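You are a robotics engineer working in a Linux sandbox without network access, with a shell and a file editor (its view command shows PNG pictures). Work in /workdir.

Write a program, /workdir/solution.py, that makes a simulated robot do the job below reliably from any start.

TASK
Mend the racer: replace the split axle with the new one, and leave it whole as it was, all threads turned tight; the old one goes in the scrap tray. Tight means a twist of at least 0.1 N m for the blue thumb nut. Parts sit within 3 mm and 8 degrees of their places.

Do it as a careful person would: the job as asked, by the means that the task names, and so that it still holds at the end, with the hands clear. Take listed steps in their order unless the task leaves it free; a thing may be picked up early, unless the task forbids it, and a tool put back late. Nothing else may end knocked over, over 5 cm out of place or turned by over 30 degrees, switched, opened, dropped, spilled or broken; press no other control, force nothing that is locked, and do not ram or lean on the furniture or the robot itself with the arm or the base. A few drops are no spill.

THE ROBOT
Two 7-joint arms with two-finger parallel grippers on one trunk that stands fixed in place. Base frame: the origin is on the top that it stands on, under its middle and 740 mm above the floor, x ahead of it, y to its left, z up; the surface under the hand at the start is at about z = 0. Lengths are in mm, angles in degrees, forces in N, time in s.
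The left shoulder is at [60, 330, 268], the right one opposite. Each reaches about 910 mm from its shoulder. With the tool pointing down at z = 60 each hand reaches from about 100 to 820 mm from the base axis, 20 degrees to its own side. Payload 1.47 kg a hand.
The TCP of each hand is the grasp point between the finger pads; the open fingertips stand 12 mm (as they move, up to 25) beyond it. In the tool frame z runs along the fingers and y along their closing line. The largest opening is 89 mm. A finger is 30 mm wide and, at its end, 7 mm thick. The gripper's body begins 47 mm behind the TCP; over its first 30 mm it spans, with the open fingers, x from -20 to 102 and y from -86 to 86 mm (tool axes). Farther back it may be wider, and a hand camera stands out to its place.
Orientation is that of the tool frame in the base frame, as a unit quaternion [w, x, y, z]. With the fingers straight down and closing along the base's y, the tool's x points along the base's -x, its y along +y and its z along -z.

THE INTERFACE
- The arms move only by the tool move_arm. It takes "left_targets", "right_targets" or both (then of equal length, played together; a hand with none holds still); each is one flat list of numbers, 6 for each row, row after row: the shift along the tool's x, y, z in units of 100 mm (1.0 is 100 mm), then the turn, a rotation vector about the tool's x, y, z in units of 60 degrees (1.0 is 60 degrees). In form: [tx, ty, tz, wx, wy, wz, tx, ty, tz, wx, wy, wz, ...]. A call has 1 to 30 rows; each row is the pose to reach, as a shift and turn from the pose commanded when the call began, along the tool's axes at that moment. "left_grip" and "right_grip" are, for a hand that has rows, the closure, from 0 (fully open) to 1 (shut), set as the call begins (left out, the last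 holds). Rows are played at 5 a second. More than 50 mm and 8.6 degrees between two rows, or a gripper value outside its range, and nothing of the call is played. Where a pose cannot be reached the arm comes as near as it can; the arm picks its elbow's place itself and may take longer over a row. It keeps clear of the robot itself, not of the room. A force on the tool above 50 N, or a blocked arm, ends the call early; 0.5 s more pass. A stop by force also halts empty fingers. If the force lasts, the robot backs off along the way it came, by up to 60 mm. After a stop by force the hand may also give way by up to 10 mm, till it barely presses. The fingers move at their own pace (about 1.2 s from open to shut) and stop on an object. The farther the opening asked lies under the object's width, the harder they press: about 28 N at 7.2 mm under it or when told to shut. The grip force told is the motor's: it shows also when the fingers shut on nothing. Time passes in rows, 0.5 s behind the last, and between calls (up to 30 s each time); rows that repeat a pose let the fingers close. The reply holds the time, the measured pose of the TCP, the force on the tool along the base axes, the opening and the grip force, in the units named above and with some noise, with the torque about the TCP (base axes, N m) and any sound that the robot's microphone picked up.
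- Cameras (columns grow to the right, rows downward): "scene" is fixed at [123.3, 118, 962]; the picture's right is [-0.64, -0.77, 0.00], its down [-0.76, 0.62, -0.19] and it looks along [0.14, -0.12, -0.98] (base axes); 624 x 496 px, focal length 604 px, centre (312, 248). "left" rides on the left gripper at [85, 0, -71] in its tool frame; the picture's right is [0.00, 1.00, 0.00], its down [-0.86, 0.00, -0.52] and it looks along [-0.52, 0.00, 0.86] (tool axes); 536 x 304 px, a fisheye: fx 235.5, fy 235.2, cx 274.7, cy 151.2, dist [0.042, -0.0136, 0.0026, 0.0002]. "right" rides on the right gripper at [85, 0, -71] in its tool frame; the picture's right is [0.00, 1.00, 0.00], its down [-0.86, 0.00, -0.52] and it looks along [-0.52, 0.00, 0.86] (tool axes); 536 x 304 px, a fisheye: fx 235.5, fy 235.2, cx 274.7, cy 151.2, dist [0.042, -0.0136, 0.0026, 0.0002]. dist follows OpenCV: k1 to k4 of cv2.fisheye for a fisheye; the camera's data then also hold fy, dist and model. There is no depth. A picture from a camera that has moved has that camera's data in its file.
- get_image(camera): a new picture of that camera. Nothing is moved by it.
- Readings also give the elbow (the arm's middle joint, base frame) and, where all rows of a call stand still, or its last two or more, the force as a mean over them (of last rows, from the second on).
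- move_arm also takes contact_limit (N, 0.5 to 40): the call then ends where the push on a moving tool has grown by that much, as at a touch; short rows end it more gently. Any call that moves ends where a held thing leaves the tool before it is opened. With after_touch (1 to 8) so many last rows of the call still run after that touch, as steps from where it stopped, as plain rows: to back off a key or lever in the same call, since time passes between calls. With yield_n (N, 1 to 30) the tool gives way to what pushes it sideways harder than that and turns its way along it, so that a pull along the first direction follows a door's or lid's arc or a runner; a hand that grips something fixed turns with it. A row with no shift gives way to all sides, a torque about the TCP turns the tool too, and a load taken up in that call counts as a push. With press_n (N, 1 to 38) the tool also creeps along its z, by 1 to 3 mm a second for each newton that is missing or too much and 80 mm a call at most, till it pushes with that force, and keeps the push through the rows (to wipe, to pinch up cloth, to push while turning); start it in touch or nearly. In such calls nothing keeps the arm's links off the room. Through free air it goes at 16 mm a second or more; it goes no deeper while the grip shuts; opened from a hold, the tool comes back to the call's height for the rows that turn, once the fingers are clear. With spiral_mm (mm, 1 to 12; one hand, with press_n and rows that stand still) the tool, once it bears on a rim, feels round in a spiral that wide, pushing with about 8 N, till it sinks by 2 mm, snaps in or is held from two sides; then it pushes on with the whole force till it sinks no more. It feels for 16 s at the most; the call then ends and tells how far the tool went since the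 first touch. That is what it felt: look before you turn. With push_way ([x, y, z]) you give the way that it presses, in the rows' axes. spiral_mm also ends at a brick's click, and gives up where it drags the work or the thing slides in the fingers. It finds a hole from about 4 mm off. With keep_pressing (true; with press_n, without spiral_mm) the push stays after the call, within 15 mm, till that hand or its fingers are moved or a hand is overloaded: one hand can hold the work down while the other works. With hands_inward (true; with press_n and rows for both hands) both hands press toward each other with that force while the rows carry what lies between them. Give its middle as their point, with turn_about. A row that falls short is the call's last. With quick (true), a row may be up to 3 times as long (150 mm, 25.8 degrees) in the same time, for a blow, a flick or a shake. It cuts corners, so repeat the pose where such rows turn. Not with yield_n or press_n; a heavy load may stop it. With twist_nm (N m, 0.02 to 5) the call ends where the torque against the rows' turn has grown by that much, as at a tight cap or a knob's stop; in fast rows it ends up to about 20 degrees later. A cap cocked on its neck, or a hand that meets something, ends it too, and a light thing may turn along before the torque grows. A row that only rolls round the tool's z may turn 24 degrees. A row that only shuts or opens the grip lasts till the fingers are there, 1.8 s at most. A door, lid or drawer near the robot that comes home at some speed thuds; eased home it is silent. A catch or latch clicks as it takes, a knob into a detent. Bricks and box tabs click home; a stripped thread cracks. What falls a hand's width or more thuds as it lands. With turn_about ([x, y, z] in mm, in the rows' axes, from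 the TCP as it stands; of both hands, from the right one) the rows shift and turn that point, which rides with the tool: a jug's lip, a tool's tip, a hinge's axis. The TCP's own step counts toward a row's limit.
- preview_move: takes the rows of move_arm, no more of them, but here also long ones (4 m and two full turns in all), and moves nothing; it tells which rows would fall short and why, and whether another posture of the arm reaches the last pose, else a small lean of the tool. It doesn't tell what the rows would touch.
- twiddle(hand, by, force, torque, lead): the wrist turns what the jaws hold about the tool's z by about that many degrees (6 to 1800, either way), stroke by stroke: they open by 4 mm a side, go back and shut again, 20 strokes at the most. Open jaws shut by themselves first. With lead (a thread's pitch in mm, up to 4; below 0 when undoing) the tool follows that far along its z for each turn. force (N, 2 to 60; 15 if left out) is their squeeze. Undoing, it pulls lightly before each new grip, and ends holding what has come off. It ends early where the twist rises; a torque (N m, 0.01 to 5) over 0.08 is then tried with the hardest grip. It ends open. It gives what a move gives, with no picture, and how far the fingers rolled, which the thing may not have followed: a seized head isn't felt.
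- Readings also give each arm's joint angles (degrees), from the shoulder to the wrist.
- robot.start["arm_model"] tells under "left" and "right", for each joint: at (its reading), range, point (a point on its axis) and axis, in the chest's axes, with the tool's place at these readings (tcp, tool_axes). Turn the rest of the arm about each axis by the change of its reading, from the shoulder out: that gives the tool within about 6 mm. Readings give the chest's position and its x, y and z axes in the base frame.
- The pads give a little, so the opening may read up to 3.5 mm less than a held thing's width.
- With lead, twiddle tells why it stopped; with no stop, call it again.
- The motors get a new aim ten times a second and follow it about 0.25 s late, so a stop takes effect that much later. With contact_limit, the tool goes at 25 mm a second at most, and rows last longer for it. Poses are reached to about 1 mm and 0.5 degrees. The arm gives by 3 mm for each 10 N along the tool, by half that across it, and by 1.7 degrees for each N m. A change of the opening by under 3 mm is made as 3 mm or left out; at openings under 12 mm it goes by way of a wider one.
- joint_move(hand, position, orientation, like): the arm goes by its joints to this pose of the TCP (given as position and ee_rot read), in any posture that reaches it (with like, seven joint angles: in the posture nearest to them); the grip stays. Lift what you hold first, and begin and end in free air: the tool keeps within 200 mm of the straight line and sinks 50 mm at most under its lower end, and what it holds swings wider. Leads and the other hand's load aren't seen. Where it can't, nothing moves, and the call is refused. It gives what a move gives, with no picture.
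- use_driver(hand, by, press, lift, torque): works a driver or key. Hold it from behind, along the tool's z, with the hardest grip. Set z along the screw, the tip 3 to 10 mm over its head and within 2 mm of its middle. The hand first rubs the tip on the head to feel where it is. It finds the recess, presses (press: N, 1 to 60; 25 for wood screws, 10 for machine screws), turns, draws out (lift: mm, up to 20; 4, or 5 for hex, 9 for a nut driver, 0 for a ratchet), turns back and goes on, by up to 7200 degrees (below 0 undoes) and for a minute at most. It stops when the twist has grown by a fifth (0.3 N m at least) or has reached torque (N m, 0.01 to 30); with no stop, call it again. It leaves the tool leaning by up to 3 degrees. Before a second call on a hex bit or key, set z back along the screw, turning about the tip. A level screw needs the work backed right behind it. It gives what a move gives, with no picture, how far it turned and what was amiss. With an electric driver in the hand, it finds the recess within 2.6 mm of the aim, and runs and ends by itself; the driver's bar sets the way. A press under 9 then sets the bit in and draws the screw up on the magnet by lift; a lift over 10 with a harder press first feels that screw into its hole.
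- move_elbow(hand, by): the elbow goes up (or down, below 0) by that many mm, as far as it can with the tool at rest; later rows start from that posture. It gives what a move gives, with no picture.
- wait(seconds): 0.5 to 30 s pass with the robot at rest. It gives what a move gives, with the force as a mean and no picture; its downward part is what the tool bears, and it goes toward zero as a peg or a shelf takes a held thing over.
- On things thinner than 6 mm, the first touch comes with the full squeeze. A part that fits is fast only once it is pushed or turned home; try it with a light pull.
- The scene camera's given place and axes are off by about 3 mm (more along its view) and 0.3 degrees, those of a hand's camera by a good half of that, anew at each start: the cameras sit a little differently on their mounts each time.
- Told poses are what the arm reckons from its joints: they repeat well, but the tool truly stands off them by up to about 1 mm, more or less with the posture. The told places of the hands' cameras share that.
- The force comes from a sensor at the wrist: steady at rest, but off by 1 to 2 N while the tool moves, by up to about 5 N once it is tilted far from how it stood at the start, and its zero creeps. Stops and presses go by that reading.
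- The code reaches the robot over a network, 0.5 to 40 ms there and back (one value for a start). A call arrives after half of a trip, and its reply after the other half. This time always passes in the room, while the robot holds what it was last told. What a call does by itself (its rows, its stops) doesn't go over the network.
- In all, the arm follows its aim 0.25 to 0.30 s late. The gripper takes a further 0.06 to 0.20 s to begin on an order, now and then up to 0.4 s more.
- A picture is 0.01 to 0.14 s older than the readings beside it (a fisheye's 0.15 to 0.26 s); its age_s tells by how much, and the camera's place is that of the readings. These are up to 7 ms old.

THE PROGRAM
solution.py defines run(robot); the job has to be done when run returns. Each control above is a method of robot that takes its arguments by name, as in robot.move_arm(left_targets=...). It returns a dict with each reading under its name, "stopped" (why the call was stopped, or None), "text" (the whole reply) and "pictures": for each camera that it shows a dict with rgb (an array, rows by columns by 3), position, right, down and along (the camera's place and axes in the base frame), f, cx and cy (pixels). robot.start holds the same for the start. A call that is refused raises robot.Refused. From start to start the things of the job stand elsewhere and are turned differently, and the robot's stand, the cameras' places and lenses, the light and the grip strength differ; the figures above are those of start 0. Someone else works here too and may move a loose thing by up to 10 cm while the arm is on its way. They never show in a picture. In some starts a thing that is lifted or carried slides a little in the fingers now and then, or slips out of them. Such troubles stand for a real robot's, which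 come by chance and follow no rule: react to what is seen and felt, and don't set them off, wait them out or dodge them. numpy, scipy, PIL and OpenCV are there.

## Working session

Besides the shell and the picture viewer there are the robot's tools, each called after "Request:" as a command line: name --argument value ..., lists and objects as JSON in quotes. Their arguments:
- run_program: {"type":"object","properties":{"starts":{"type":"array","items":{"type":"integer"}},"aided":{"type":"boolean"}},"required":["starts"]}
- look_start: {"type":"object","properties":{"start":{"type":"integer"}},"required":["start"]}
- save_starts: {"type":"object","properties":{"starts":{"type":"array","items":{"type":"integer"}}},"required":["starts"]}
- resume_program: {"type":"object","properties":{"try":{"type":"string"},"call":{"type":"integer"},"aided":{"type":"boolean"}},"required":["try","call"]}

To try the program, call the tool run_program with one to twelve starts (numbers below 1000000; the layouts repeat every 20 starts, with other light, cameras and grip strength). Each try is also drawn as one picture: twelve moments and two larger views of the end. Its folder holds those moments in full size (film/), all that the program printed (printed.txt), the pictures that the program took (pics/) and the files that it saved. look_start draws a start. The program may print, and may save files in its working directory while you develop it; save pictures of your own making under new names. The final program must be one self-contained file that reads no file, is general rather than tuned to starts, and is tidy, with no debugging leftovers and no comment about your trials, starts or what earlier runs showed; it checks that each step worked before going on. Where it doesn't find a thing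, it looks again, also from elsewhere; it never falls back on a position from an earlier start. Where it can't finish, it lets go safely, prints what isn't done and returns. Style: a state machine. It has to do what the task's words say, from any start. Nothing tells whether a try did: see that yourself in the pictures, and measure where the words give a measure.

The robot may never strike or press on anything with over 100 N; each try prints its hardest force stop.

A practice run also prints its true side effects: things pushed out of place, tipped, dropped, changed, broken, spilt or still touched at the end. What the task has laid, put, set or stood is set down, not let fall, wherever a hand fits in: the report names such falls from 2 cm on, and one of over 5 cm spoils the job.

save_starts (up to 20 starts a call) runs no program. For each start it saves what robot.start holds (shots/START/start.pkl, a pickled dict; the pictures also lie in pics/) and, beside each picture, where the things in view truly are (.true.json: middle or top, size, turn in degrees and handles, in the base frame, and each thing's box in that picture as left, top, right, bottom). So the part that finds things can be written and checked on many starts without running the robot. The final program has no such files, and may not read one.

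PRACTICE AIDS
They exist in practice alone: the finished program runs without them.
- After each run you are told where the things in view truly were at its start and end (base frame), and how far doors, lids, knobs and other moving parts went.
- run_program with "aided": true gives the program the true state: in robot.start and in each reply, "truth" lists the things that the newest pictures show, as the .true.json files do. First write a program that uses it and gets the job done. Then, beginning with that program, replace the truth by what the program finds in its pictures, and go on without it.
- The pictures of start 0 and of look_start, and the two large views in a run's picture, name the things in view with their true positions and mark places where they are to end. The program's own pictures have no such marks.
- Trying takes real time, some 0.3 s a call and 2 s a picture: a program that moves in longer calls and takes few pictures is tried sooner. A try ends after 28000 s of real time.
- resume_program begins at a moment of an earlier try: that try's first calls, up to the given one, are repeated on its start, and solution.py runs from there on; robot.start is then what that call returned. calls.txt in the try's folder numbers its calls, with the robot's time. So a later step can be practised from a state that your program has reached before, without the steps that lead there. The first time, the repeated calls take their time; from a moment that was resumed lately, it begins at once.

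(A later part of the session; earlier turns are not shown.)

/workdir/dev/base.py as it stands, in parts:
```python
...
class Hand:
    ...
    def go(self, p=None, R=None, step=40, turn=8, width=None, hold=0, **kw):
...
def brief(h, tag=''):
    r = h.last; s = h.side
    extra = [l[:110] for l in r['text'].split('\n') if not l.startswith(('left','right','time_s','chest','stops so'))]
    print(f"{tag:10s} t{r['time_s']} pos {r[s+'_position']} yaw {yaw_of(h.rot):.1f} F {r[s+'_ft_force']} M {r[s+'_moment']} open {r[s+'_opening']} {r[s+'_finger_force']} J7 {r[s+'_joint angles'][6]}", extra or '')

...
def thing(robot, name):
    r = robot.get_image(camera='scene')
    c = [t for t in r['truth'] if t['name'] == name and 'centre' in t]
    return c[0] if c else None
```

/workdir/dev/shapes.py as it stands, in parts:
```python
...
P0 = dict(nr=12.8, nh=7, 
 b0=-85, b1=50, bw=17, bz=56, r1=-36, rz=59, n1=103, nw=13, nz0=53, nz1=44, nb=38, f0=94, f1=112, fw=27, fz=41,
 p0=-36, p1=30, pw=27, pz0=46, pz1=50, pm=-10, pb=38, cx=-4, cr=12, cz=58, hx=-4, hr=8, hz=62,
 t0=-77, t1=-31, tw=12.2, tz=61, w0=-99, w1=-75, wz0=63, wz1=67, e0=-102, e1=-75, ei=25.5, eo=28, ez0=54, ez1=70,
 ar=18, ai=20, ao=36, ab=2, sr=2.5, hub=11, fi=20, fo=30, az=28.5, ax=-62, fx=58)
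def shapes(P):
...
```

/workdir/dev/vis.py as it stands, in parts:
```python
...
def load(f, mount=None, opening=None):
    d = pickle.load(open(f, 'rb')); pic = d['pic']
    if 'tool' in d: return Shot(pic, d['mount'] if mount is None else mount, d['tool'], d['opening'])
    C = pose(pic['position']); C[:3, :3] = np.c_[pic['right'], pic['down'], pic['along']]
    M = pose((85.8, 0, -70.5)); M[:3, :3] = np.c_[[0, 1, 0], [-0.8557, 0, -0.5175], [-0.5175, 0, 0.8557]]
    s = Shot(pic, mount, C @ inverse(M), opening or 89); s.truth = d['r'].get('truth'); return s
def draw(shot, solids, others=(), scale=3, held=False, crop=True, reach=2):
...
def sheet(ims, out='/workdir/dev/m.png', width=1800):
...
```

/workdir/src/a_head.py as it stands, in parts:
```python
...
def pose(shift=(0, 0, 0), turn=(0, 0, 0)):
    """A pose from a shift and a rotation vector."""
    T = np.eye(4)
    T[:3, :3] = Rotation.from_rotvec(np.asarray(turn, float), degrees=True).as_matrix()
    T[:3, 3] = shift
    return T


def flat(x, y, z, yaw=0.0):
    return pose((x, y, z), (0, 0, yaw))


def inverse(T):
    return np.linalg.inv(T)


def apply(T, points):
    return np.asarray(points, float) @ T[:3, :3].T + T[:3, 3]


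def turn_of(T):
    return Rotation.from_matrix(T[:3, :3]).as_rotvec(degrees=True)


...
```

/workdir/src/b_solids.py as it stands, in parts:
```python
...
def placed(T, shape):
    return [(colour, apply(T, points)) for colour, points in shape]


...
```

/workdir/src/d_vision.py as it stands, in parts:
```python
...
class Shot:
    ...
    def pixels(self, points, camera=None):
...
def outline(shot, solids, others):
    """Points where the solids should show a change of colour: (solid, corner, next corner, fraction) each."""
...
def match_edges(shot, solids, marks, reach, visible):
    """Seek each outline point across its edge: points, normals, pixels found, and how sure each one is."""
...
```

Request:
run_program --starts '[1,4,15,18]' --aided true

```text
start 1: the program ran to its end; ended at 45 s after 30 calls; force stops 0; side effects: none; picture: runs/010_start1/film.png
truly, at the start (base frame, mm): narrow axle middle [230.0, -22.0, 29.0], turned -90.0 degrees; new axle middle [243.0, -323.0, 26.0], turned -139.0 degrees; green racer body middle [230.0, -66.0, 54.0], turned -90.0 degrees; white racer wing middle [230.0, -146.0, 62.0], turned -90.0 degrees; blue thumb nut middle [230.0, -46.0, 63.0], turned -90.0 degrees; blue thumb nut middle [230.0, -124.0, 68.0], turned -90.0 degrees; split axle middle [230.0, -142.0, 29.0], turned -90.0 degrees; scrap tray top [295.0, 155.0, 12.0], turned -90.0 degrees; scrap tray middle [295.0, 155.0, 23.0], turned -90.0 degrees; racer leaflet middle [548.0, -94.0, 133.0], turned -93.0 degrees; red t-shirt middle [383.0, 401.0, 32.0], its own corners (two of the hem, then the upper outer ends) [[304.0, 397.0, 1.0], [376.0, 406.0, 1.0], [432.0, 303.0, 1.0], [328.0, 478.0, 1.0]], the middle of its top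 edge [466.0, 380.0, 5.0], 20% lying open; racer repair kit board middle [275.0, -80.0, 14.0], turned -90.0 degrees; racer chassis middle [230.0, -80.0, 44.0], turned -90.0 degrees
truly, at the end (base frame, mm): narrow axle middle [230.0, -22.0, 29.0], turned -90.0 degrees; new axle middle [342.0, -80.0, 26.0], turned 180.0 degrees; green racer body middle [230.0, -66.0, 54.0], turned -90.0 degrees; white racer wing middle [230.0, -146.0, 62.0], turned -90.0 degrees; blue thumb nut middle [230.0, -46.0, 63.0], turned -90.0 degrees; blue thumb nut middle [230.0, -124.0, 68.0], turned -90.0 degrees; split axle middle [230.0, -142.0, 29.0], turned -90.0 degrees; scrap tray top [295.0, 155.0, 12.0], turned -90.0 degrees; racer repair kit board middle [275.0, -80.0, 14.0], turned -90.0 degrees; racer chassis middle [230.0, -80.0, 44.0], turned -90.0 degrees; racer leaflet middle [548.0, -94.0, 133.0], turned -93.0 degrees; scrap tray middle [295.0, 155.0, 23.0], turned -90.0 degrees; red t-shirt middle [383.0, 401.0, 32.0], its own corners (two of the hem, then the upper outer ends) [[304.0, 397.0, 1.0], [376.0, 406.0, 1.0], [432.0, 303.0, 1.0], [328.0, 478.0, 1.0]], the middle of its top edge [466.0, 380.0, 5.0], 20% lying open
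told - true [ 0.24  0.35 14.55] [ 1.67  0.72 14.7 ] [-1.2  -0.03 14.4 ]

start 4: the program ran to its end; ended at 37 s after 30 calls; force stops 0; side effects: none; picture: runs/010_start4/film.png
truly, at the start (base frame, mm): narrow axle middle [230.0, -22.0, 29.0], turned -90.0 degrees; new axle middle [267.0, -354.0, 26.0], turned 171.0 degrees; green racer body middle [230.0, -66.0, 54.0], turned -90.0 degrees; white racer wing middle [230.0, -146.0, 62.0], turned -90.0 degrees; blue thumb nut middle [230.0, -46.0, 63.0], turned -90.0 degrees; blue thumb nut middle [230.0, -124.0, 68.0], turned -90.0 degrees; split axle middle [230.0, -142.0, 29.0], turned -90.0 degrees; scrap tray top [295.0, 155.0, 12.0], turned -90.0 degrees; scrap tray middle [295.0, 155.0, 23.0], turned -90.0 degrees; racer leaflet middle [540.0, -62.0, 133.0], turned -84.0 degrees; racer chassis middle [230.0, -80.0, 44.0], turned -90.0 degrees; racer repair kit board middle [275.0, -80.0, 14.0], turned -90.0 degrees; red t-shirt middle [383.0, 401.0, 32.0], its own corners (two of the hem, then the upper outer ends) [[304.0, 397.0, 1.0], [376.0, 406.0, 1.0], [432.0, 303.0, 1.0], [328.0, 478.0, 1.0]], the middle of its top edge [466.0, 380.0, 5.0], 20% lying open
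truly, at the end (base frame, mm): narrow axle middle [230.0, -22.0, 29.0], turned -90.0 degrees; new axle middle [-83.0, -121.0, 18.0], turned -171.0 degrees; green racer body middle [230.0, -66.0, 54.0], turned -90.0 degrees; white racer wing middle [230.0, -146.0, 62.0], turned -90.0 degrees; blue thumb nut middle [230.0, -46.0, 63.0], turned -90.0 degrees; blue thumb nut middle [230.0, -124.0, 68.0], turned -90.0 degrees; split axle middle [230.0, -142.0, 29.0], turned -90.0 degrees; scrap tray top [295.0, 155.0, 12.0], turned -90.0 degrees; racer chassis middle [230.0, -80.0, 44.0], turned -90.0 degrees; racer repair kit board middle [275.0, -80.0, 14.0], turned -90.0 degrees; scrap tray middle [295.0, 155.0, 23.0], turned -90.0 degrees; red t-shirt middle [383.0, 401.0, 32.0], its own corners (two of the hem, then the upper outer ends) [[304.0, 397.0, 1.0], [376.0, 406.0, 1.0], [432.0, 303.0, 1.0], [328.0, 478.0, 1.0]], the middle of its top edge [466.0, 380.0, 5.0], 20% lying open; racer leaflet middle [540.0, -62.0, 133.0], turned -84.0 degrees
told - true [ 0.56  0.23 14.84] [ 0.68  0.2  14.85] [ 0.45  0.25 14.82]

start 15: the program ran to its end; ended at 40 s after 30 calls; force stops 0; side effects: none; picture: runs/010_start15/film.png
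truly, at the start (base frame, mm): narrow axle middle [280.0, 28.0, 29.0], turned -90.0 degrees; new axle middle [316.0, -292.0, 26.0], turned 92.0 degrees; green racer body middle [280.0, -16.0, 54.0], turned -90.0 degrees; white racer wing middle [280.0, -96.0, 62.0], turned -90.0 degrees; blue thumb nut middle [280.0, 4.0, 63.0], turned -90.0 degrees; blue thumb nut middle [280.0, -74.0, 68.0], turned -90.0 degrees; split axle middle [280.0, -92.0, 29.0], turned -90.0 degrees; scrap tray top [345.0, 205.0, 12.0], turned -90.0 degrees; scrap tray middle [345.0, 205.0, 23.0], turned -90.0 degrees; racer leaflet middle [589.0, -18.0, 133.0], turned -87.0 degrees; racer chassis middle [280.0, -30.0, 44.0], turned -90.0 degrees; racer repair kit board middle [325.0, -30.0, 14.0], turned -90.0 degrees; red t-shirt middle [433.0, 451.0, 32.0], its own corners (two of the hem, then the upper outer ends) [[354.0, 447.0, 1.0], [426.0, 456.0, 1.0], [482.0, 353.0, 1.0], [378.0, 528.0, 1.0]], the middle of its top edge [516.0, 430.0, 5.0], 20% lying open
truly, at the end (base frame, mm): narrow axle middle [280.0, 28.0, 29.0], turned -90.0 degrees; new axle middle [391.0, -30.0, 26.0], turned 0.0 degrees; green racer body middle [280.0, -16.0, 54.0], turned -90.0 degrees; white racer wing middle [280.0, -96.0, 62.0], turned -90.0 degrees; blue thumb nut middle [280.0, 4.0, 63.0], turned -90.0 degrees; blue thumb nut middle [280.0, -74.0, 68.0], turned -90.0 degrees; split axle middle [280.0, -92.0, 29.0], turned -90.0 degrees; scrap tray top [345.0, 205.0, 12.0], turned -90.0 degrees; racer repair kit board middle [325.0, -30.0, 14.0], turned -90.0 degrees; racer chassis middle [280.0, -30.0, 44.0], turned -90.0 degrees; racer leaflet middle [589.0, -18.0, 133.0], turned -87.0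 degrees; scrap tray middle [345.0, 205.0, 23.0], turned -90.0 degrees; red t-shirt middle [433.0, 451.0, 32.0], its own corners (two of the hem, then the upper outer ends) [[354.0, 447.0, 1.0], [426.0, 456.0, 1.0], [482.0, 353.0, 1.0], [378.0, 528.0, 1.0]], the middle of its top edge [516.0, 430.0, 5.0], 20% lying open
told - true [-0.37  0.54 17.85] [ 0.25  0.37 17.6 ] [-1.   0.7 18.1]

start 18: the program ran to its end; ended at 45 s after 30 calls; force stops 0; side effects: none; picture: runs/010_start18/film.png
truly, at the start (base frame, mm): narrow axle middle [230.0, -22.0, 29.0], turned -90.0 degrees; new axle middle [301.0, -341.0, 26.0], turned 20.0 degrees; green racer body middle [230.0, -66.0, 54.0], turned -90.0 degrees; white racer wing middle [230.0, -146.0, 62.0], turned -90.0 degrees; blue thumb nut middle [230.0, -46.0, 63.0], turned -90.0 degrees; blue thumb nut middle [230.0, -124.0, 68.0], turned -90.0 degrees; split axle middle [230.0, -142.0, 29.0], turned -90.0 degrees; scrap tray top [295.0, 155.0, 12.0], turned -90.0 degrees; racer leaflet middle [547.0, -2.0, 133.0], turned -88.0 degrees; scrap tray middle [295.0, 155.0, 23.0], turned -90.0 degrees; red t-shirt middle [383.0, 401.0, 32.0], its own corners (two of the hem, then the upper outer ends) [[304.0, 397.0, 1.0], [376.0, 406.0, 1.0], [432.0, 303.0, 1.0], [328.0, 478.0, 1.0]], the middle of its top edge [466.0, 380.0, 5.0], 20% lying open; racer chassis middle [230.0, -80.0, 44.0], turned -90.0 degrees; racer repair kit board middle [275.0, -80.0, 14.0], turned -90.0 degrees
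truly, at the end (base frame, mm): narrow axle middle [230.0, -22.0, 29.0], turned -90.0 degrees; new axle middle [340.0, -81.0, 26.0], turned 0.0 degrees; green racer body middle [230.0, -66.0, 54.0], turned -90.0 degrees; white racer wing middle [230.0, -146.0, 62.0], turned -90.0 degrees; blue thumb nut middle [230.0, -46.0, 63.0], turned -90.0 degrees; blue thumb nut middle [230.0, -124.0, 68.0], turned -90.0 degrees; split axle middle [230.0, -142.0, 29.0], turned -90.0 degrees; scrap tray top [295.0, 155.0, 12.0], turned -90.0 degrees; racer repair kit board middle [275.0, -80.0, 14.0], turned -90.0 degrees; racer chassis middle [230.0, -80.0, 44.0], turned -90.0 degrees; racer leaflet middle [547.0, -2.0, 133.0], turned -88.0 degrees; scrap tray middle [295.0, 155.0, 23.0], turned -90.0 degrees; red t-shirt middle [383.0, 401.0, 32.0], its own corners (two of the hem, then the upper outer ends) [[304.0, 397.0, 1.0], [376.0, 406.0, 1.0], [432.0, 303.0, 1.0], [328.0, 478.0, 1.0]], the middle of its top edge [466.0, 380.0, 5.0], 20% lying open
told - true [-0.05  0.22 14.54] [ 0.73  0.3  14.75] [-0.83  0.15 14.32]
```

```bash
cd /workdir/dev; cat > t3.py <<'E'
import pickle, numpy as np
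from vis import *
for st in (1,4,15,18):
    for k in ('zone','held0_0','held180_0'):
        d=pickle.load(open(f'../runs/010_start{st}/{k}.pkl','rb')); p=d['pic']
        C=pose(p['position']); C[:3,:3]=np.c_[p['right'],p['down'],p['along']]
        T=pose(d['pos']); T[:3,:3]=d['rot']
        M = pose((85, 0, -71)); M[:3, :3] = np.c_[[0, 1, 0], [-0.8557, 0, -0.5175], [-0.5175, 0, 0.8557]]
        E=C@inverse(T@M)
        print(st,k,'in tool',(inverse(T)@C)[:3,3].round(1),'base diff',(C[:3,3]-(T@M)[:3,3]).round(1),'rot base',turn_of(E).round(2),'rot cam',turn_of(inverse(T@M)@C).round(2))
E
python t3.py; tail -12 ../runs/010_start4/calls.txt | cut -c1-260
```

```text
1 zone in tool [ 85.8   1.6 -70.7] base diff [ 1.6  0.8 -0.3] rot base [0.06 0.05 0.03] rot cam [ 0.06 -0.02 -0.06]
1 held0_0 in tool [ 83.1   0.5 -70.6] base diff [ 1.9  0.5 -0.4] rot base [-0.02  0.13  0.08] rot cam [ 0.13  0.03 -0.08]
1 held180_0 in tool [ 86.6  -0.4 -70.8] base diff [ 1.6  0.4 -0.2] rot base [-0.06  0.    0.06] rot cam [-0.    0.09 -0.02]
4 zone in tool [ 87.2   0.3 -70.5] base diff [ 0.3  2.2 -0.5] rot base [-0.07 -0.03  0.08] rot cam [-0.07  0.07 -0.05]
4 held0_0 in tool [ 84.7   1.6 -70.7] base diff [ 0.3  1.6 -0.3] rot base [0.03 0.04 0.06] rot cam [ 0.04  0.06 -0.03]
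4 held180_0 in tool [ 84.6   1.7 -70.6] base diff [ 0.3  1.7 -0.4] rot base [-0.05  0.08 -0.04] rot cam [ 0.08 -0.06  0.01]
15 zone in tool [ 84.9  -1.7 -70.5] base diff [-1.7 -0.1 -0.5] rot base [ 0.01  0.16 -0.  ] rot cam [ 0.   -0.14 -0.08]
15 held0_0 in tool [ 86.8  -0.4 -70.9] base diff [-1.8 -0.4 -0.1] rot base [ 0.02  0.19 -0.03] rot cam [ 0.19 -0.    0.03]
15 held180_0 in tool [ 83.1   0.2 -70.9] base diff [-1.9 -0.2 -0.1] rot base [ 0.04  0.04 -0.04] rot cam [-0.04 -0.06  0.02]
18 zone in tool [ 84.2  -1.6 -70.9] base diff [-1.6 -0.8 -0.1] rot base [ 0.02 -0.05  0.07] rot cam [ 0.02  0.08 -0.04]
18 held0_0 in tool [ 86.7  -0.7 -70.9] base diff [-1.7 -0.7 -0.1] rot base [-0.05  0.05  0.02] rot cam [ 0.05 -0.03 -0.05]
18 held180_0 in tool [ 83.4   0.4 -70.7] base diff [-1.6 -0.4 -0.3] rot base [-0.05 -0.07  0.1 ] rot cam [ 0.07  0.09 -0.06]
19 28.0 s move_arm
20 28.0 s get_image
21 29.4 s move_arm
22 29.5 s get_image
23 30.9 s move_arm
24 30.9 s get_image
25 32.3 s move_arm
26 32.3 s get_image
27 33.1 s move_arm
28 34.3 s move_arm
29 36.3 s move_arm
30 37.3 s move_arm
```

View /workdir/runs/010_start4/film.png

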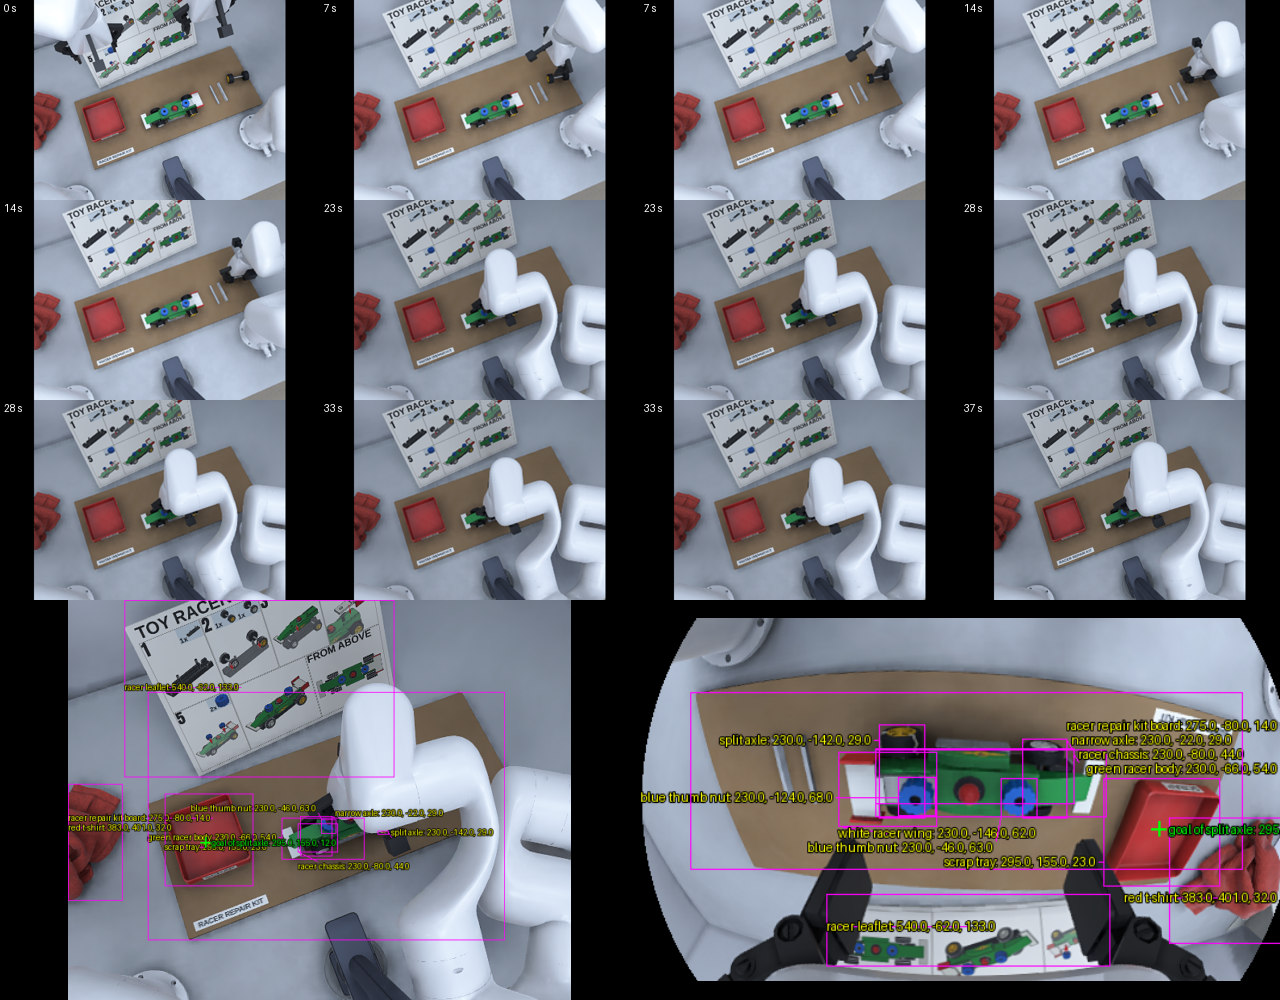

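```bash
cd /workdir/dev
cat > x10.py <<'E'
def run(robot):
    h = Hand(robot, 'right')
    E
E
cat > x10.py <<'E'
class FakeStart: pass
def run(robot):
    print(robot.start.keys())
    r = robot.wait(seconds=0.5) if 'right_position' not in robot.start else robot.start
    robot.start = r
    h = Hand(robot, 'right'); brief(h, 'start')
    c = np.array([230, -80, 0])
    h.go(c + [110, 0, 115]); print(h.last['text'][-700:])
    for k in range(8):
        a = thing(robot, 'new axle'); print(h.last['time_s'], a and (a['centre'], a['yaw'], a['tilt']))
        h.last = robot.wait(seconds=0.5 if k < 3 else 2)
E
cat base.py x10.py > ../solution.py
```

```text
(no output)
```

Request:
resume_program --try "010_start4" --call 25 --aided true

```text
start 4: the program ran to its end; ended at 49 s after 17 calls; force stops 0; side effects: rc rear is still touched; picture: runs/011_start4/film.png
truly, at the start (base frame, mm): narrow axle middle [230.0, -22.0, 29.0], turned -90.0 degrees; new axle middle [267.0, -354.0, 26.0], turned 171.0 degrees; green racer body middle [230.0, -66.0, 54.0], turned -90.0 degrees; white racer wing middle [230.0, -146.0, 62.0], turned -90.0 degrees; blue thumb nut middle [230.0, -46.0, 63.0], turned -90.0 degrees; blue thumb nut middle [230.0, -124.0, 68.0], turned -90.0 degrees; split axle middle [230.0, -142.0, 29.0], turned -90.0 degrees; scrap tray top [295.0, 155.0, 12.0], turned -90.0 degrees; scrap tray middle [295.0, 155.0, 23.0], turned -90.0 degrees; racer leaflet middle [540.0, -62.0, 133.0], turned -84.0 degrees; racer chassis middle [230.0, -80.0, 44.0], turned -90.0 degrees; racer repair kit board middle [275.0, -80.0, 14.0], turned -90.0 degrees; red t-shirt middle [383.0, 401.0, 32.0], its own corners (two of the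 hem, then the upper outer ends) [[304.0, 397.0, 1.0], [376.0, 406.0, 1.0], [432.0, 303.0, 1.0], [328.0, 478.0, 1.0]], the middle of its top edge [466.0, 380.0, 5.0], 20% lying open
truly, at the end (base frame, mm): narrow axle middle [230.0, -22.0, 29.0], turned -90.0 degrees; new axle middle [233.0, -84.0, 102.0], turned 2.0 degrees; green racer body middle [230.0, -66.0, 54.0], turned -90.0 degrees; white racer wing middle [230.0, -146.0, 62.0], turned -90.0 degrees; blue thumb nut middle [230.0, -46.0, 63.0], turned -90.0 degrees; blue thumb nut middle [230.0, -124.0, 68.0], turned -90.0 degrees; split axle middle [230.0, -142.0, 29.0], turned -90.0 degrees; scrap tray top [295.0, 155.0, 12.0], turned -90.0 degrees; racer chassis middle [230.0, -80.0, 44.0], turned -90.0 degrees; racer repair kit board middle [275.0, -80.0, 14.0], turned -90.0 degrees; scrap tray middle [295.0, 155.0, 23.0], turned -90.0 degrees; racer leaflet middle [540.0, -62.0, 133.0], turned -84.0 degrees; red t-shirt middle [383.0, 401.0, 32.0], its own corners (two of the hem, then the upper outer ends) [[304.0, 397.0, 1.0], [376.0, 406.0, 1.0], [432.0, 303.0, 1.0], [328.0, 478.0, 1.0]], the middle of its top edge [466.0, 380.0, 5.0], 20% lying open
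dict_keys(['stopped', 'text', 'time_s', 'left_position', 'left_ee_rot', 'left_ft_force', 'left_mean force', 'left_moment', 'left_opening', 'left_finger_force', 'left_joint angles', 'left_elbow', 'right_position', 'right_ee_rot', 'right_ft_force', 'right_mean force', 'right_moment', 'right_opening', 'right_finger_force', 'right_joint angles', 'right_elbow', "right joints allow a turn about the tool's z of", 'chest position', 'chest axes', 'truth', 'pictures', 'arm_model'])
start      t32.3 pos [230.7, -83.7, 115.7] yaw 2.5 F [0.1, 0.0, -0.4] M [0.0, 0.02, -0.01] open 69.6 27.5 J7 175.2 
 angles: [37.2, -46.1, -23.2, 132.6, -16.5, 91.0, -159.6]
left_elbow: [-69.0, 453.9, 505.9]
right_position: [233.9, -83.5, 116.6]
right_ee_rot: [-0.001, -0.022, 1.0, -0.001]
right_ft_force: [-0.2, -0.1, -0.2]
right_moment: [0.01, -0.02, -0.01]
right_opening: 69.6
right_finger_force: 27.7
right_joint angles: [-30.5, -97.7, 69.3, 151.5, 75.2, 106.7, 174.7]
right_elbow: [-167.0, -139.0, 247.0]
right hand out of reach, approached as far as the arm can: row 1 (row 1: the arm would meet the robot's body; short by 33.0 mm and 0.0 degrees)
right joints allow a turn about the tool's z of: [0.0, -360.0]
chest position: [-0.2, -0.0, 268.0]
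chest axes: [[1.0, 0.0, 0.0], [0.0, 1.0, 0.0], [0.0, 0.0, 1.0]]
33.1 ([233.0, -84.0, 102.0], 2.0, 1)
34.2 ([233.0, -84.0, 102.0], 2.0, 1)
35.2 ([233.0, -84.0, 102.0], 2.0, 1)
36.3 ([233.0, -84.0, 102.0], 2.0, 1)
38.9 ([233.0, -84.0, 102.0], 2.0, 1)
41.5 ([233.0, -84.0, 102.0], 2.0, 1)
44.0 ([233.0, -84.0, 102.0], 2.0, 1)
46.6 ([233.0, -84.0, 102.0], 2.0, 1)
```

```bash
cd /workdir/dev
cat > refine.py <<'E'
from shapes import *
def refine(P, build, cases, keys, rounds=4, prior=1.0):
    """cases: list of dict(shots, name(s) -> pose, spread, calibrate, held); build(P) -> dict of shapes"""
    P = dict(P); Pi = dict(P)
    for it in range(rounds):
        S = build(P); Sk = []
        for k in keys:
            Q = dict(P); Q[k] += 0.05; Sk.append(build(Q))
        A, b, ag = [], [], []
        for c in cases:
            c['T'], a, M = fit(c['shots'], S[c['name']], c['T'], spread=c.get('spread', PLANAR), calibrate=c.get('calibrate', False), held=c.get('held', False), others=c.get('others', ()), reaches=(6, 4, 3, 2) if it == 0 else (3, 2))
            ag.append(a); T = c['T']; solids = placed(T, S[c['name']])
            for s in c['shots']:
                marks = outline(s, solids, list(c.get('others', ())))
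                if not marks: continue
                pts = lambda sh: apply(T, np.array([sh[i][1][a] * (1 - f) + sh[i][1][b_] * f for i, a, b_, f in marks]))
                p0 = pts(S[c['name']])
                Pp, N, F, W = match_edges(s, solids, marks, 4 if it < 2 else 3, s.frame if c.get('held') else s.clear)
                if not len(Pp): continue
                idx = np.argmin(np.linalg.norm(Pp[:, None] - p0[None], axis=2), axis=1)
                r0 = np.sum((s.pixels(p0[idx]) - F) * N, 1)
                J = np.array([(np.sum((s.pixels(pts(sk[c['name']])[idx]) - F) * N, 1) - r0) / 0.05 for sk in Sk]).T
                w = np.sqrt(W / (1 + (r0 / 1.5) ** 2))
                A.append(J * w[:, None]); b.append(r0 * w)
        A, b = np.vstack(A), np.concatenate(b)
        dP = np.array([P[k] - Pi[k] for k in keys])
        H = A.T @ A
        d = -np.linalg.solve(H + np.eye(len(keys)) * prior, A.T @ b + prior * dP)
        for k, v in zip(keys, d): P[k] += float(np.clip(v, -2, 2))
        print(it, 'agree', np.round(np.mean(ag), 3), 'rms', np.sqrt(np.mean(b ** 2)).round(3))
    print({k: (round(P[k], 1), int(H[i, i])) for i, k in enumerate(keys)})
    return P
if __name__ == '__main__':
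    cases = []
    for st, c in ((1, (230, -80)), (3, (280, -130)), (4, (230, -80)), (7, (230, -80)), (8, (280, -30)), (13, (230, -80)), (15, (280, -30))):
        cases.append(dict(shots=[load(f'../runs/009_start{st}/{k}.pkl') for k in ('c0', 'c1', 'c2', 'c3', 'high')], name='racer', T=flat(*c, 0, 90), calibrate=True))
    P0.update(p1=26, t1=-33)
    keys = 'nr nh b0 b1 bw bz r1 rz n1 nw nz0 nz1 nb f0 f1 fw fz p0 p1 pw pz0 pz1 pb cx cr cz hx hr hz t0 t1 tw w0 w1 wz0 wz1 e0 e1 ei ez0'.split()
    P = refine(P0, shapes, cases, keys, 6, prior=5)
    pickle.dump(P, open('P.pkl', 'wb'))
    c = cases[1]; S = shapes(P)
    sheet([draw(s, placed(c['T'], S['racer']), scale=3) for s in c['shots'][:4]], width=1500)
E
python refine.py
```

```text
0 agree 0.811 rms 0.692
1 agree 0.872 rms 0.584
2 agree 0.871 rms 0.557
3 agree 0.873 rms 0.555
4 agree 0.875 rms 0.554
5 agree 0.875 rms 0.554
{'nr': (12.6, 4887), 'nh': (7.0, 719), 'b0': (-83.5, 36), 'b1': (50.4, 115), 'bw': (17.2, 2620), 'bz': (56.3, 49), 'r1': (-34.4, 18), 'rz': (59.6, 179), 'n1': (103.4, 247), 'nw': (13.1, 1500), 'nz0': (56.3, 54), 'nz1': (41.6, 202), 'nb': (40.3, 29), 'f0': (96.0, 227), 'f1': (112.3, 459), 'fw': (26.8, 415), 'fz': (41.1, 362), 'p0': (-37.7, 241), 'p1': (25.8, 299), 'pw': (27.0, 2913), 'pz0': (44.4, 56), 'pz1': (50.8, 291), 'pb': (36.2, 66), 'cx': (-4.1, 491), 'cr': (12.5, 944), 'cz': (57.0, 20), 'hx': (-4.2, 748), 'hr': (8.3, 1595), 'hz': (61.5, 202), 't0': (-76.1, 7), 't1': (-31.6, 274), 'tw': (11.7, 1147), 'w0': (-97.6, 579), 'w1': (-76.2, 503), 'wz0': (62.8, 121), 'wz1': (67.3, 382), 'e0': (-101.6, 157), 'e1': (-74.6, 214), 'ei': (25.7, 1095), 'ez0': (54.9, 87)}
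```

View /workdir/dev/m.png

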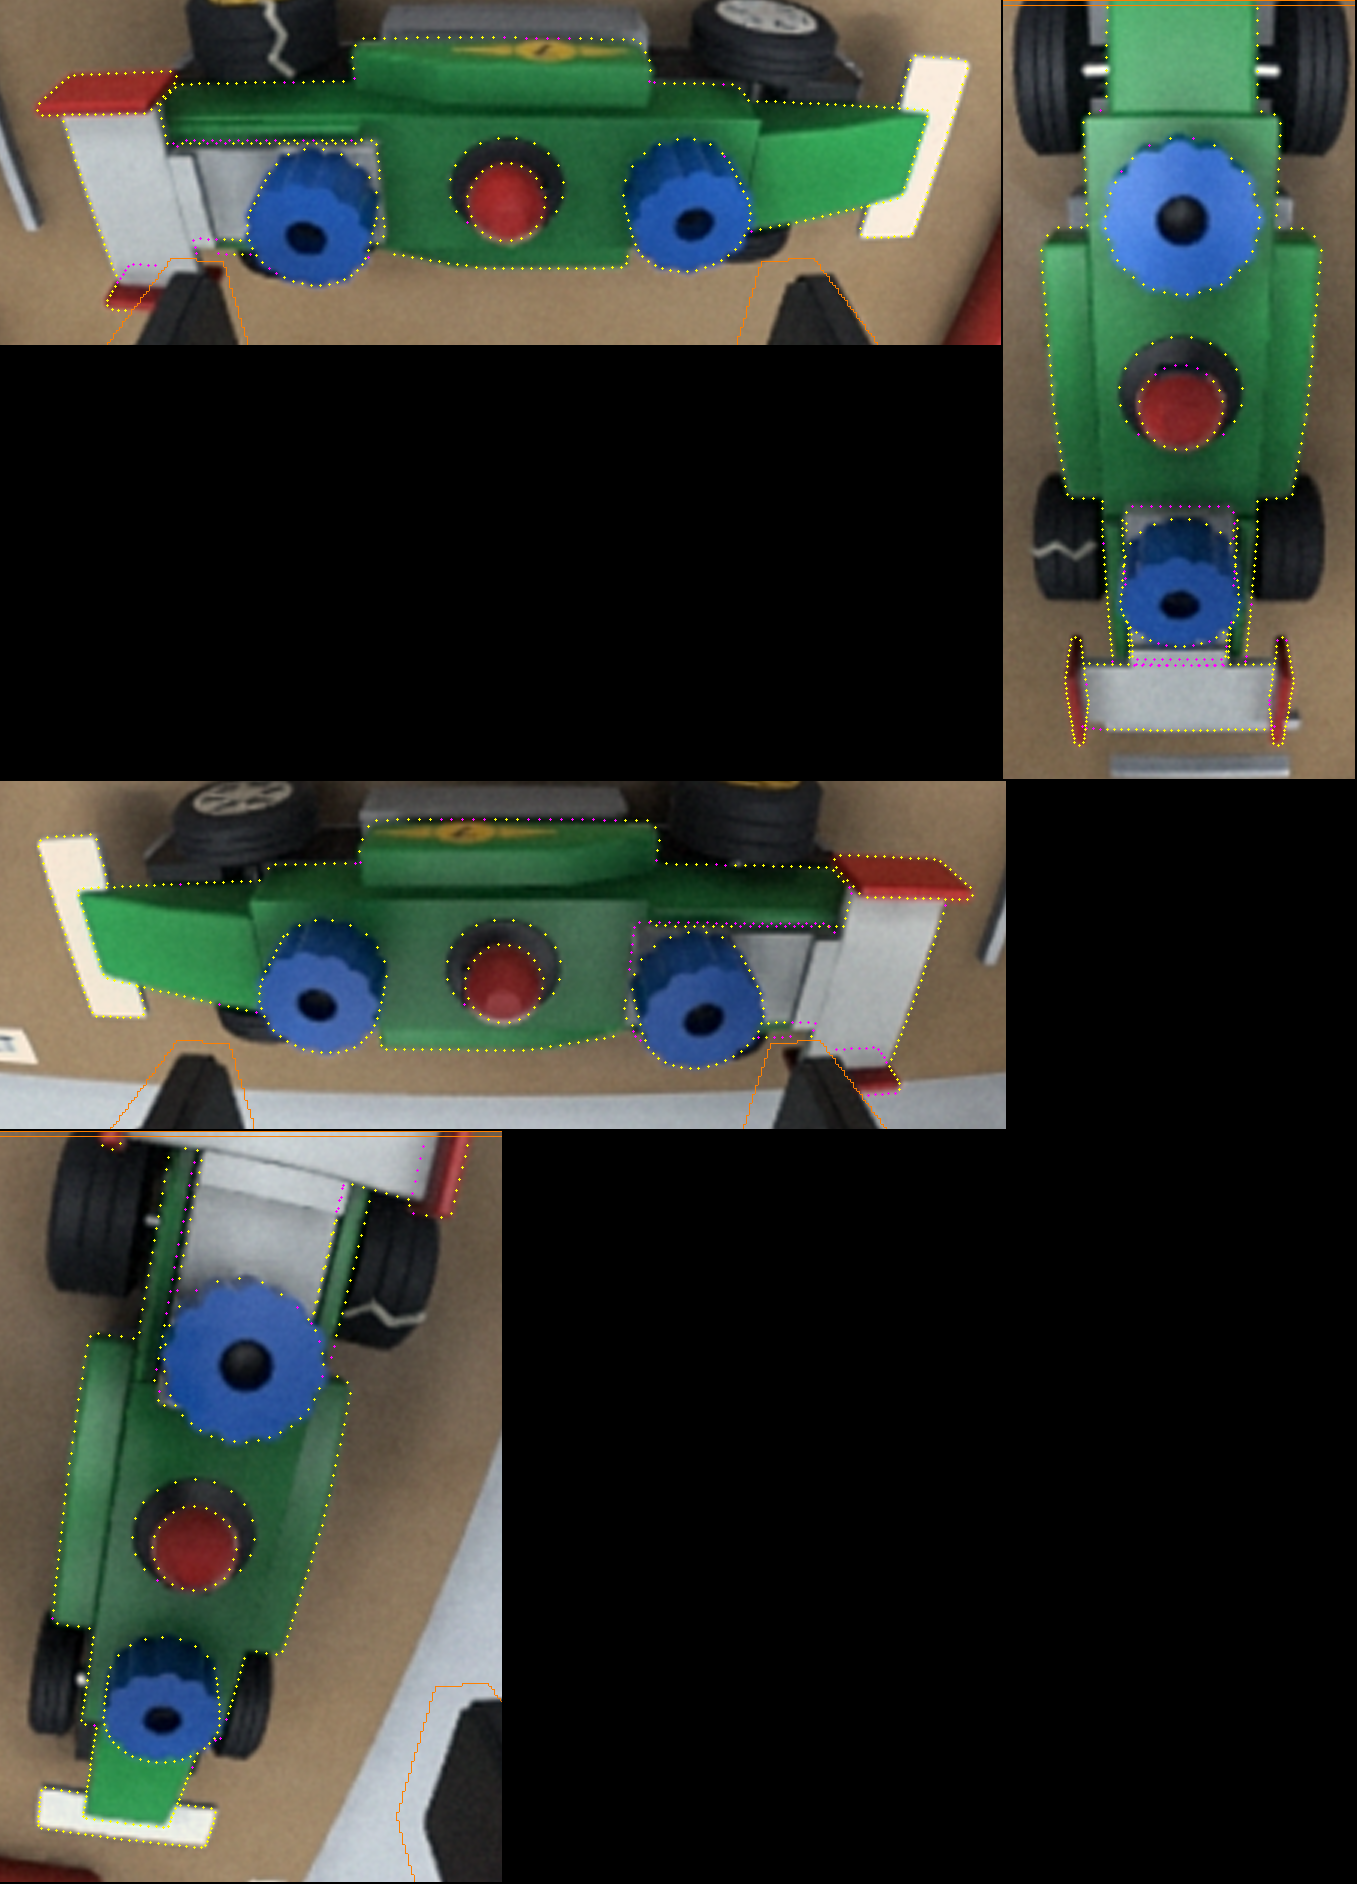

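```bash
cd /workdir/dev; ls ../runs/005_start0/*.pkl ../runs/006_start0/*.pkl | xargs -n1 basename | tr '\n' ' '; cat rect.py | head -40; grep -iE "wing" ../runs/005_start0/printed.txt | tail -3; grep -n -A28 "def screw\|def tighten" x5.py x6.py | head -60
```

```text
b0.pkl b1.pkl b2.pkl b3.pkl b4.pkl c0.pkl c1.pkl c2.pkl c3.pkl c4.pkl n-74_held.pkl n-74_lifted.pkl n4_held.pkl n4_lifted.pkl w0.pkl w1.pkl w2.pkl w3.pkl w4.pkl w5.pkl w6.pkl a0.pkl a1.pkl a2.pkl a3.pkl a4.pkl a5.pkl a6.pkl b0.pkl b1.pkl b2.pkl e0.pkl e1.pkl n-74.pkl n4.pkl w0.pkl w1.pkl w2.pkl import pickle, numpy as np, cv2
from PIL import Image
def project(pic, P):
    R = np.array([pic['right'], pic['down'], pic['along']]); q = (P - pic['position']) @ R.T
    r = np.hypot(q[..., 0], q[..., 1]) + 1e-9; th = np.arctan2(r, q[..., 2]); k = pic['dist']
    d = th * (1 + k[0] * th**2 + k[1] * th**4 + k[2] * th**6 + k[3] * th**8)
    return np.stack([pic['cx'] + pic['f'] * d * q[..., 0] / r, pic['cy'] + pic['fy'] * d * q[..., 1] / r], -1)
def rect(f, o, a, b, ra, rb, s=5, gamma=0.7):
    pic = pickle.load(open(f, 'rb'))['pic']
    A, B = np.meshgrid(np.arange(ra[0], ra[1], 1 / s), np.arange(rb[0], rb[1], 1 / s))
    uv = project(pic, np.array(o) + A[..., None] * np.array(a) + B[..., None] * np.array(b)).astype(np.float32)
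    im = cv2.remap(pic['rgb'], uv[..., 0], uv[..., 1], cv2.INTER_CUBIC)
    im = (255 * (im / 255.) ** gamma).astype(np.uint8)
    ov = im.copy()
    for v in range(-200, 200, 10):
        if ra[0] <= v < ra[1]: x = int((v - ra[0]) * s); cv2.line(ov, (x, 0), (x, im.shape[0]), (255, 255, 0), 1); cv2.putText(im, str(v), (x + 1, 10), 0, 0.35, (0, 0, 0), 1)
        if rb[0] <= v < rb[1]: y = int((v - rb[0]) * s); cv2.line(ov, (0, y), (im.shape[1], y), (255, 255, 0), 1); cv2.putText(im, str(v), (0, y - 1), 0, 0.35, (0, 0, 0), 1)
    return cv2.addWeighted(im, 0.75, ov, 0.25, 0)
def save(ims, out):
    W = max(i.shape[1] for i in ims)
    Image.fromarray(np.vstack([np.pad(i, ((0, 3), (0, W - i.shape[1]), (0, 0))) for i in ims])).save(out)
     T white racer wing [368.0, -167.0, 16.0] [71.0, 56.0, 16.0] -90.0 0 [8.0, 24.0]
     T white racer wing [368.0, -167.0, 16.0] [71.0, 56.0, 16.0] -90.0 0 [8.0, 24.0]
     T white racer wing [368.0, -167.0, 16.0] [71.0, 56.0, 16.0] -90.0 0 [8.0, 24.0]
```

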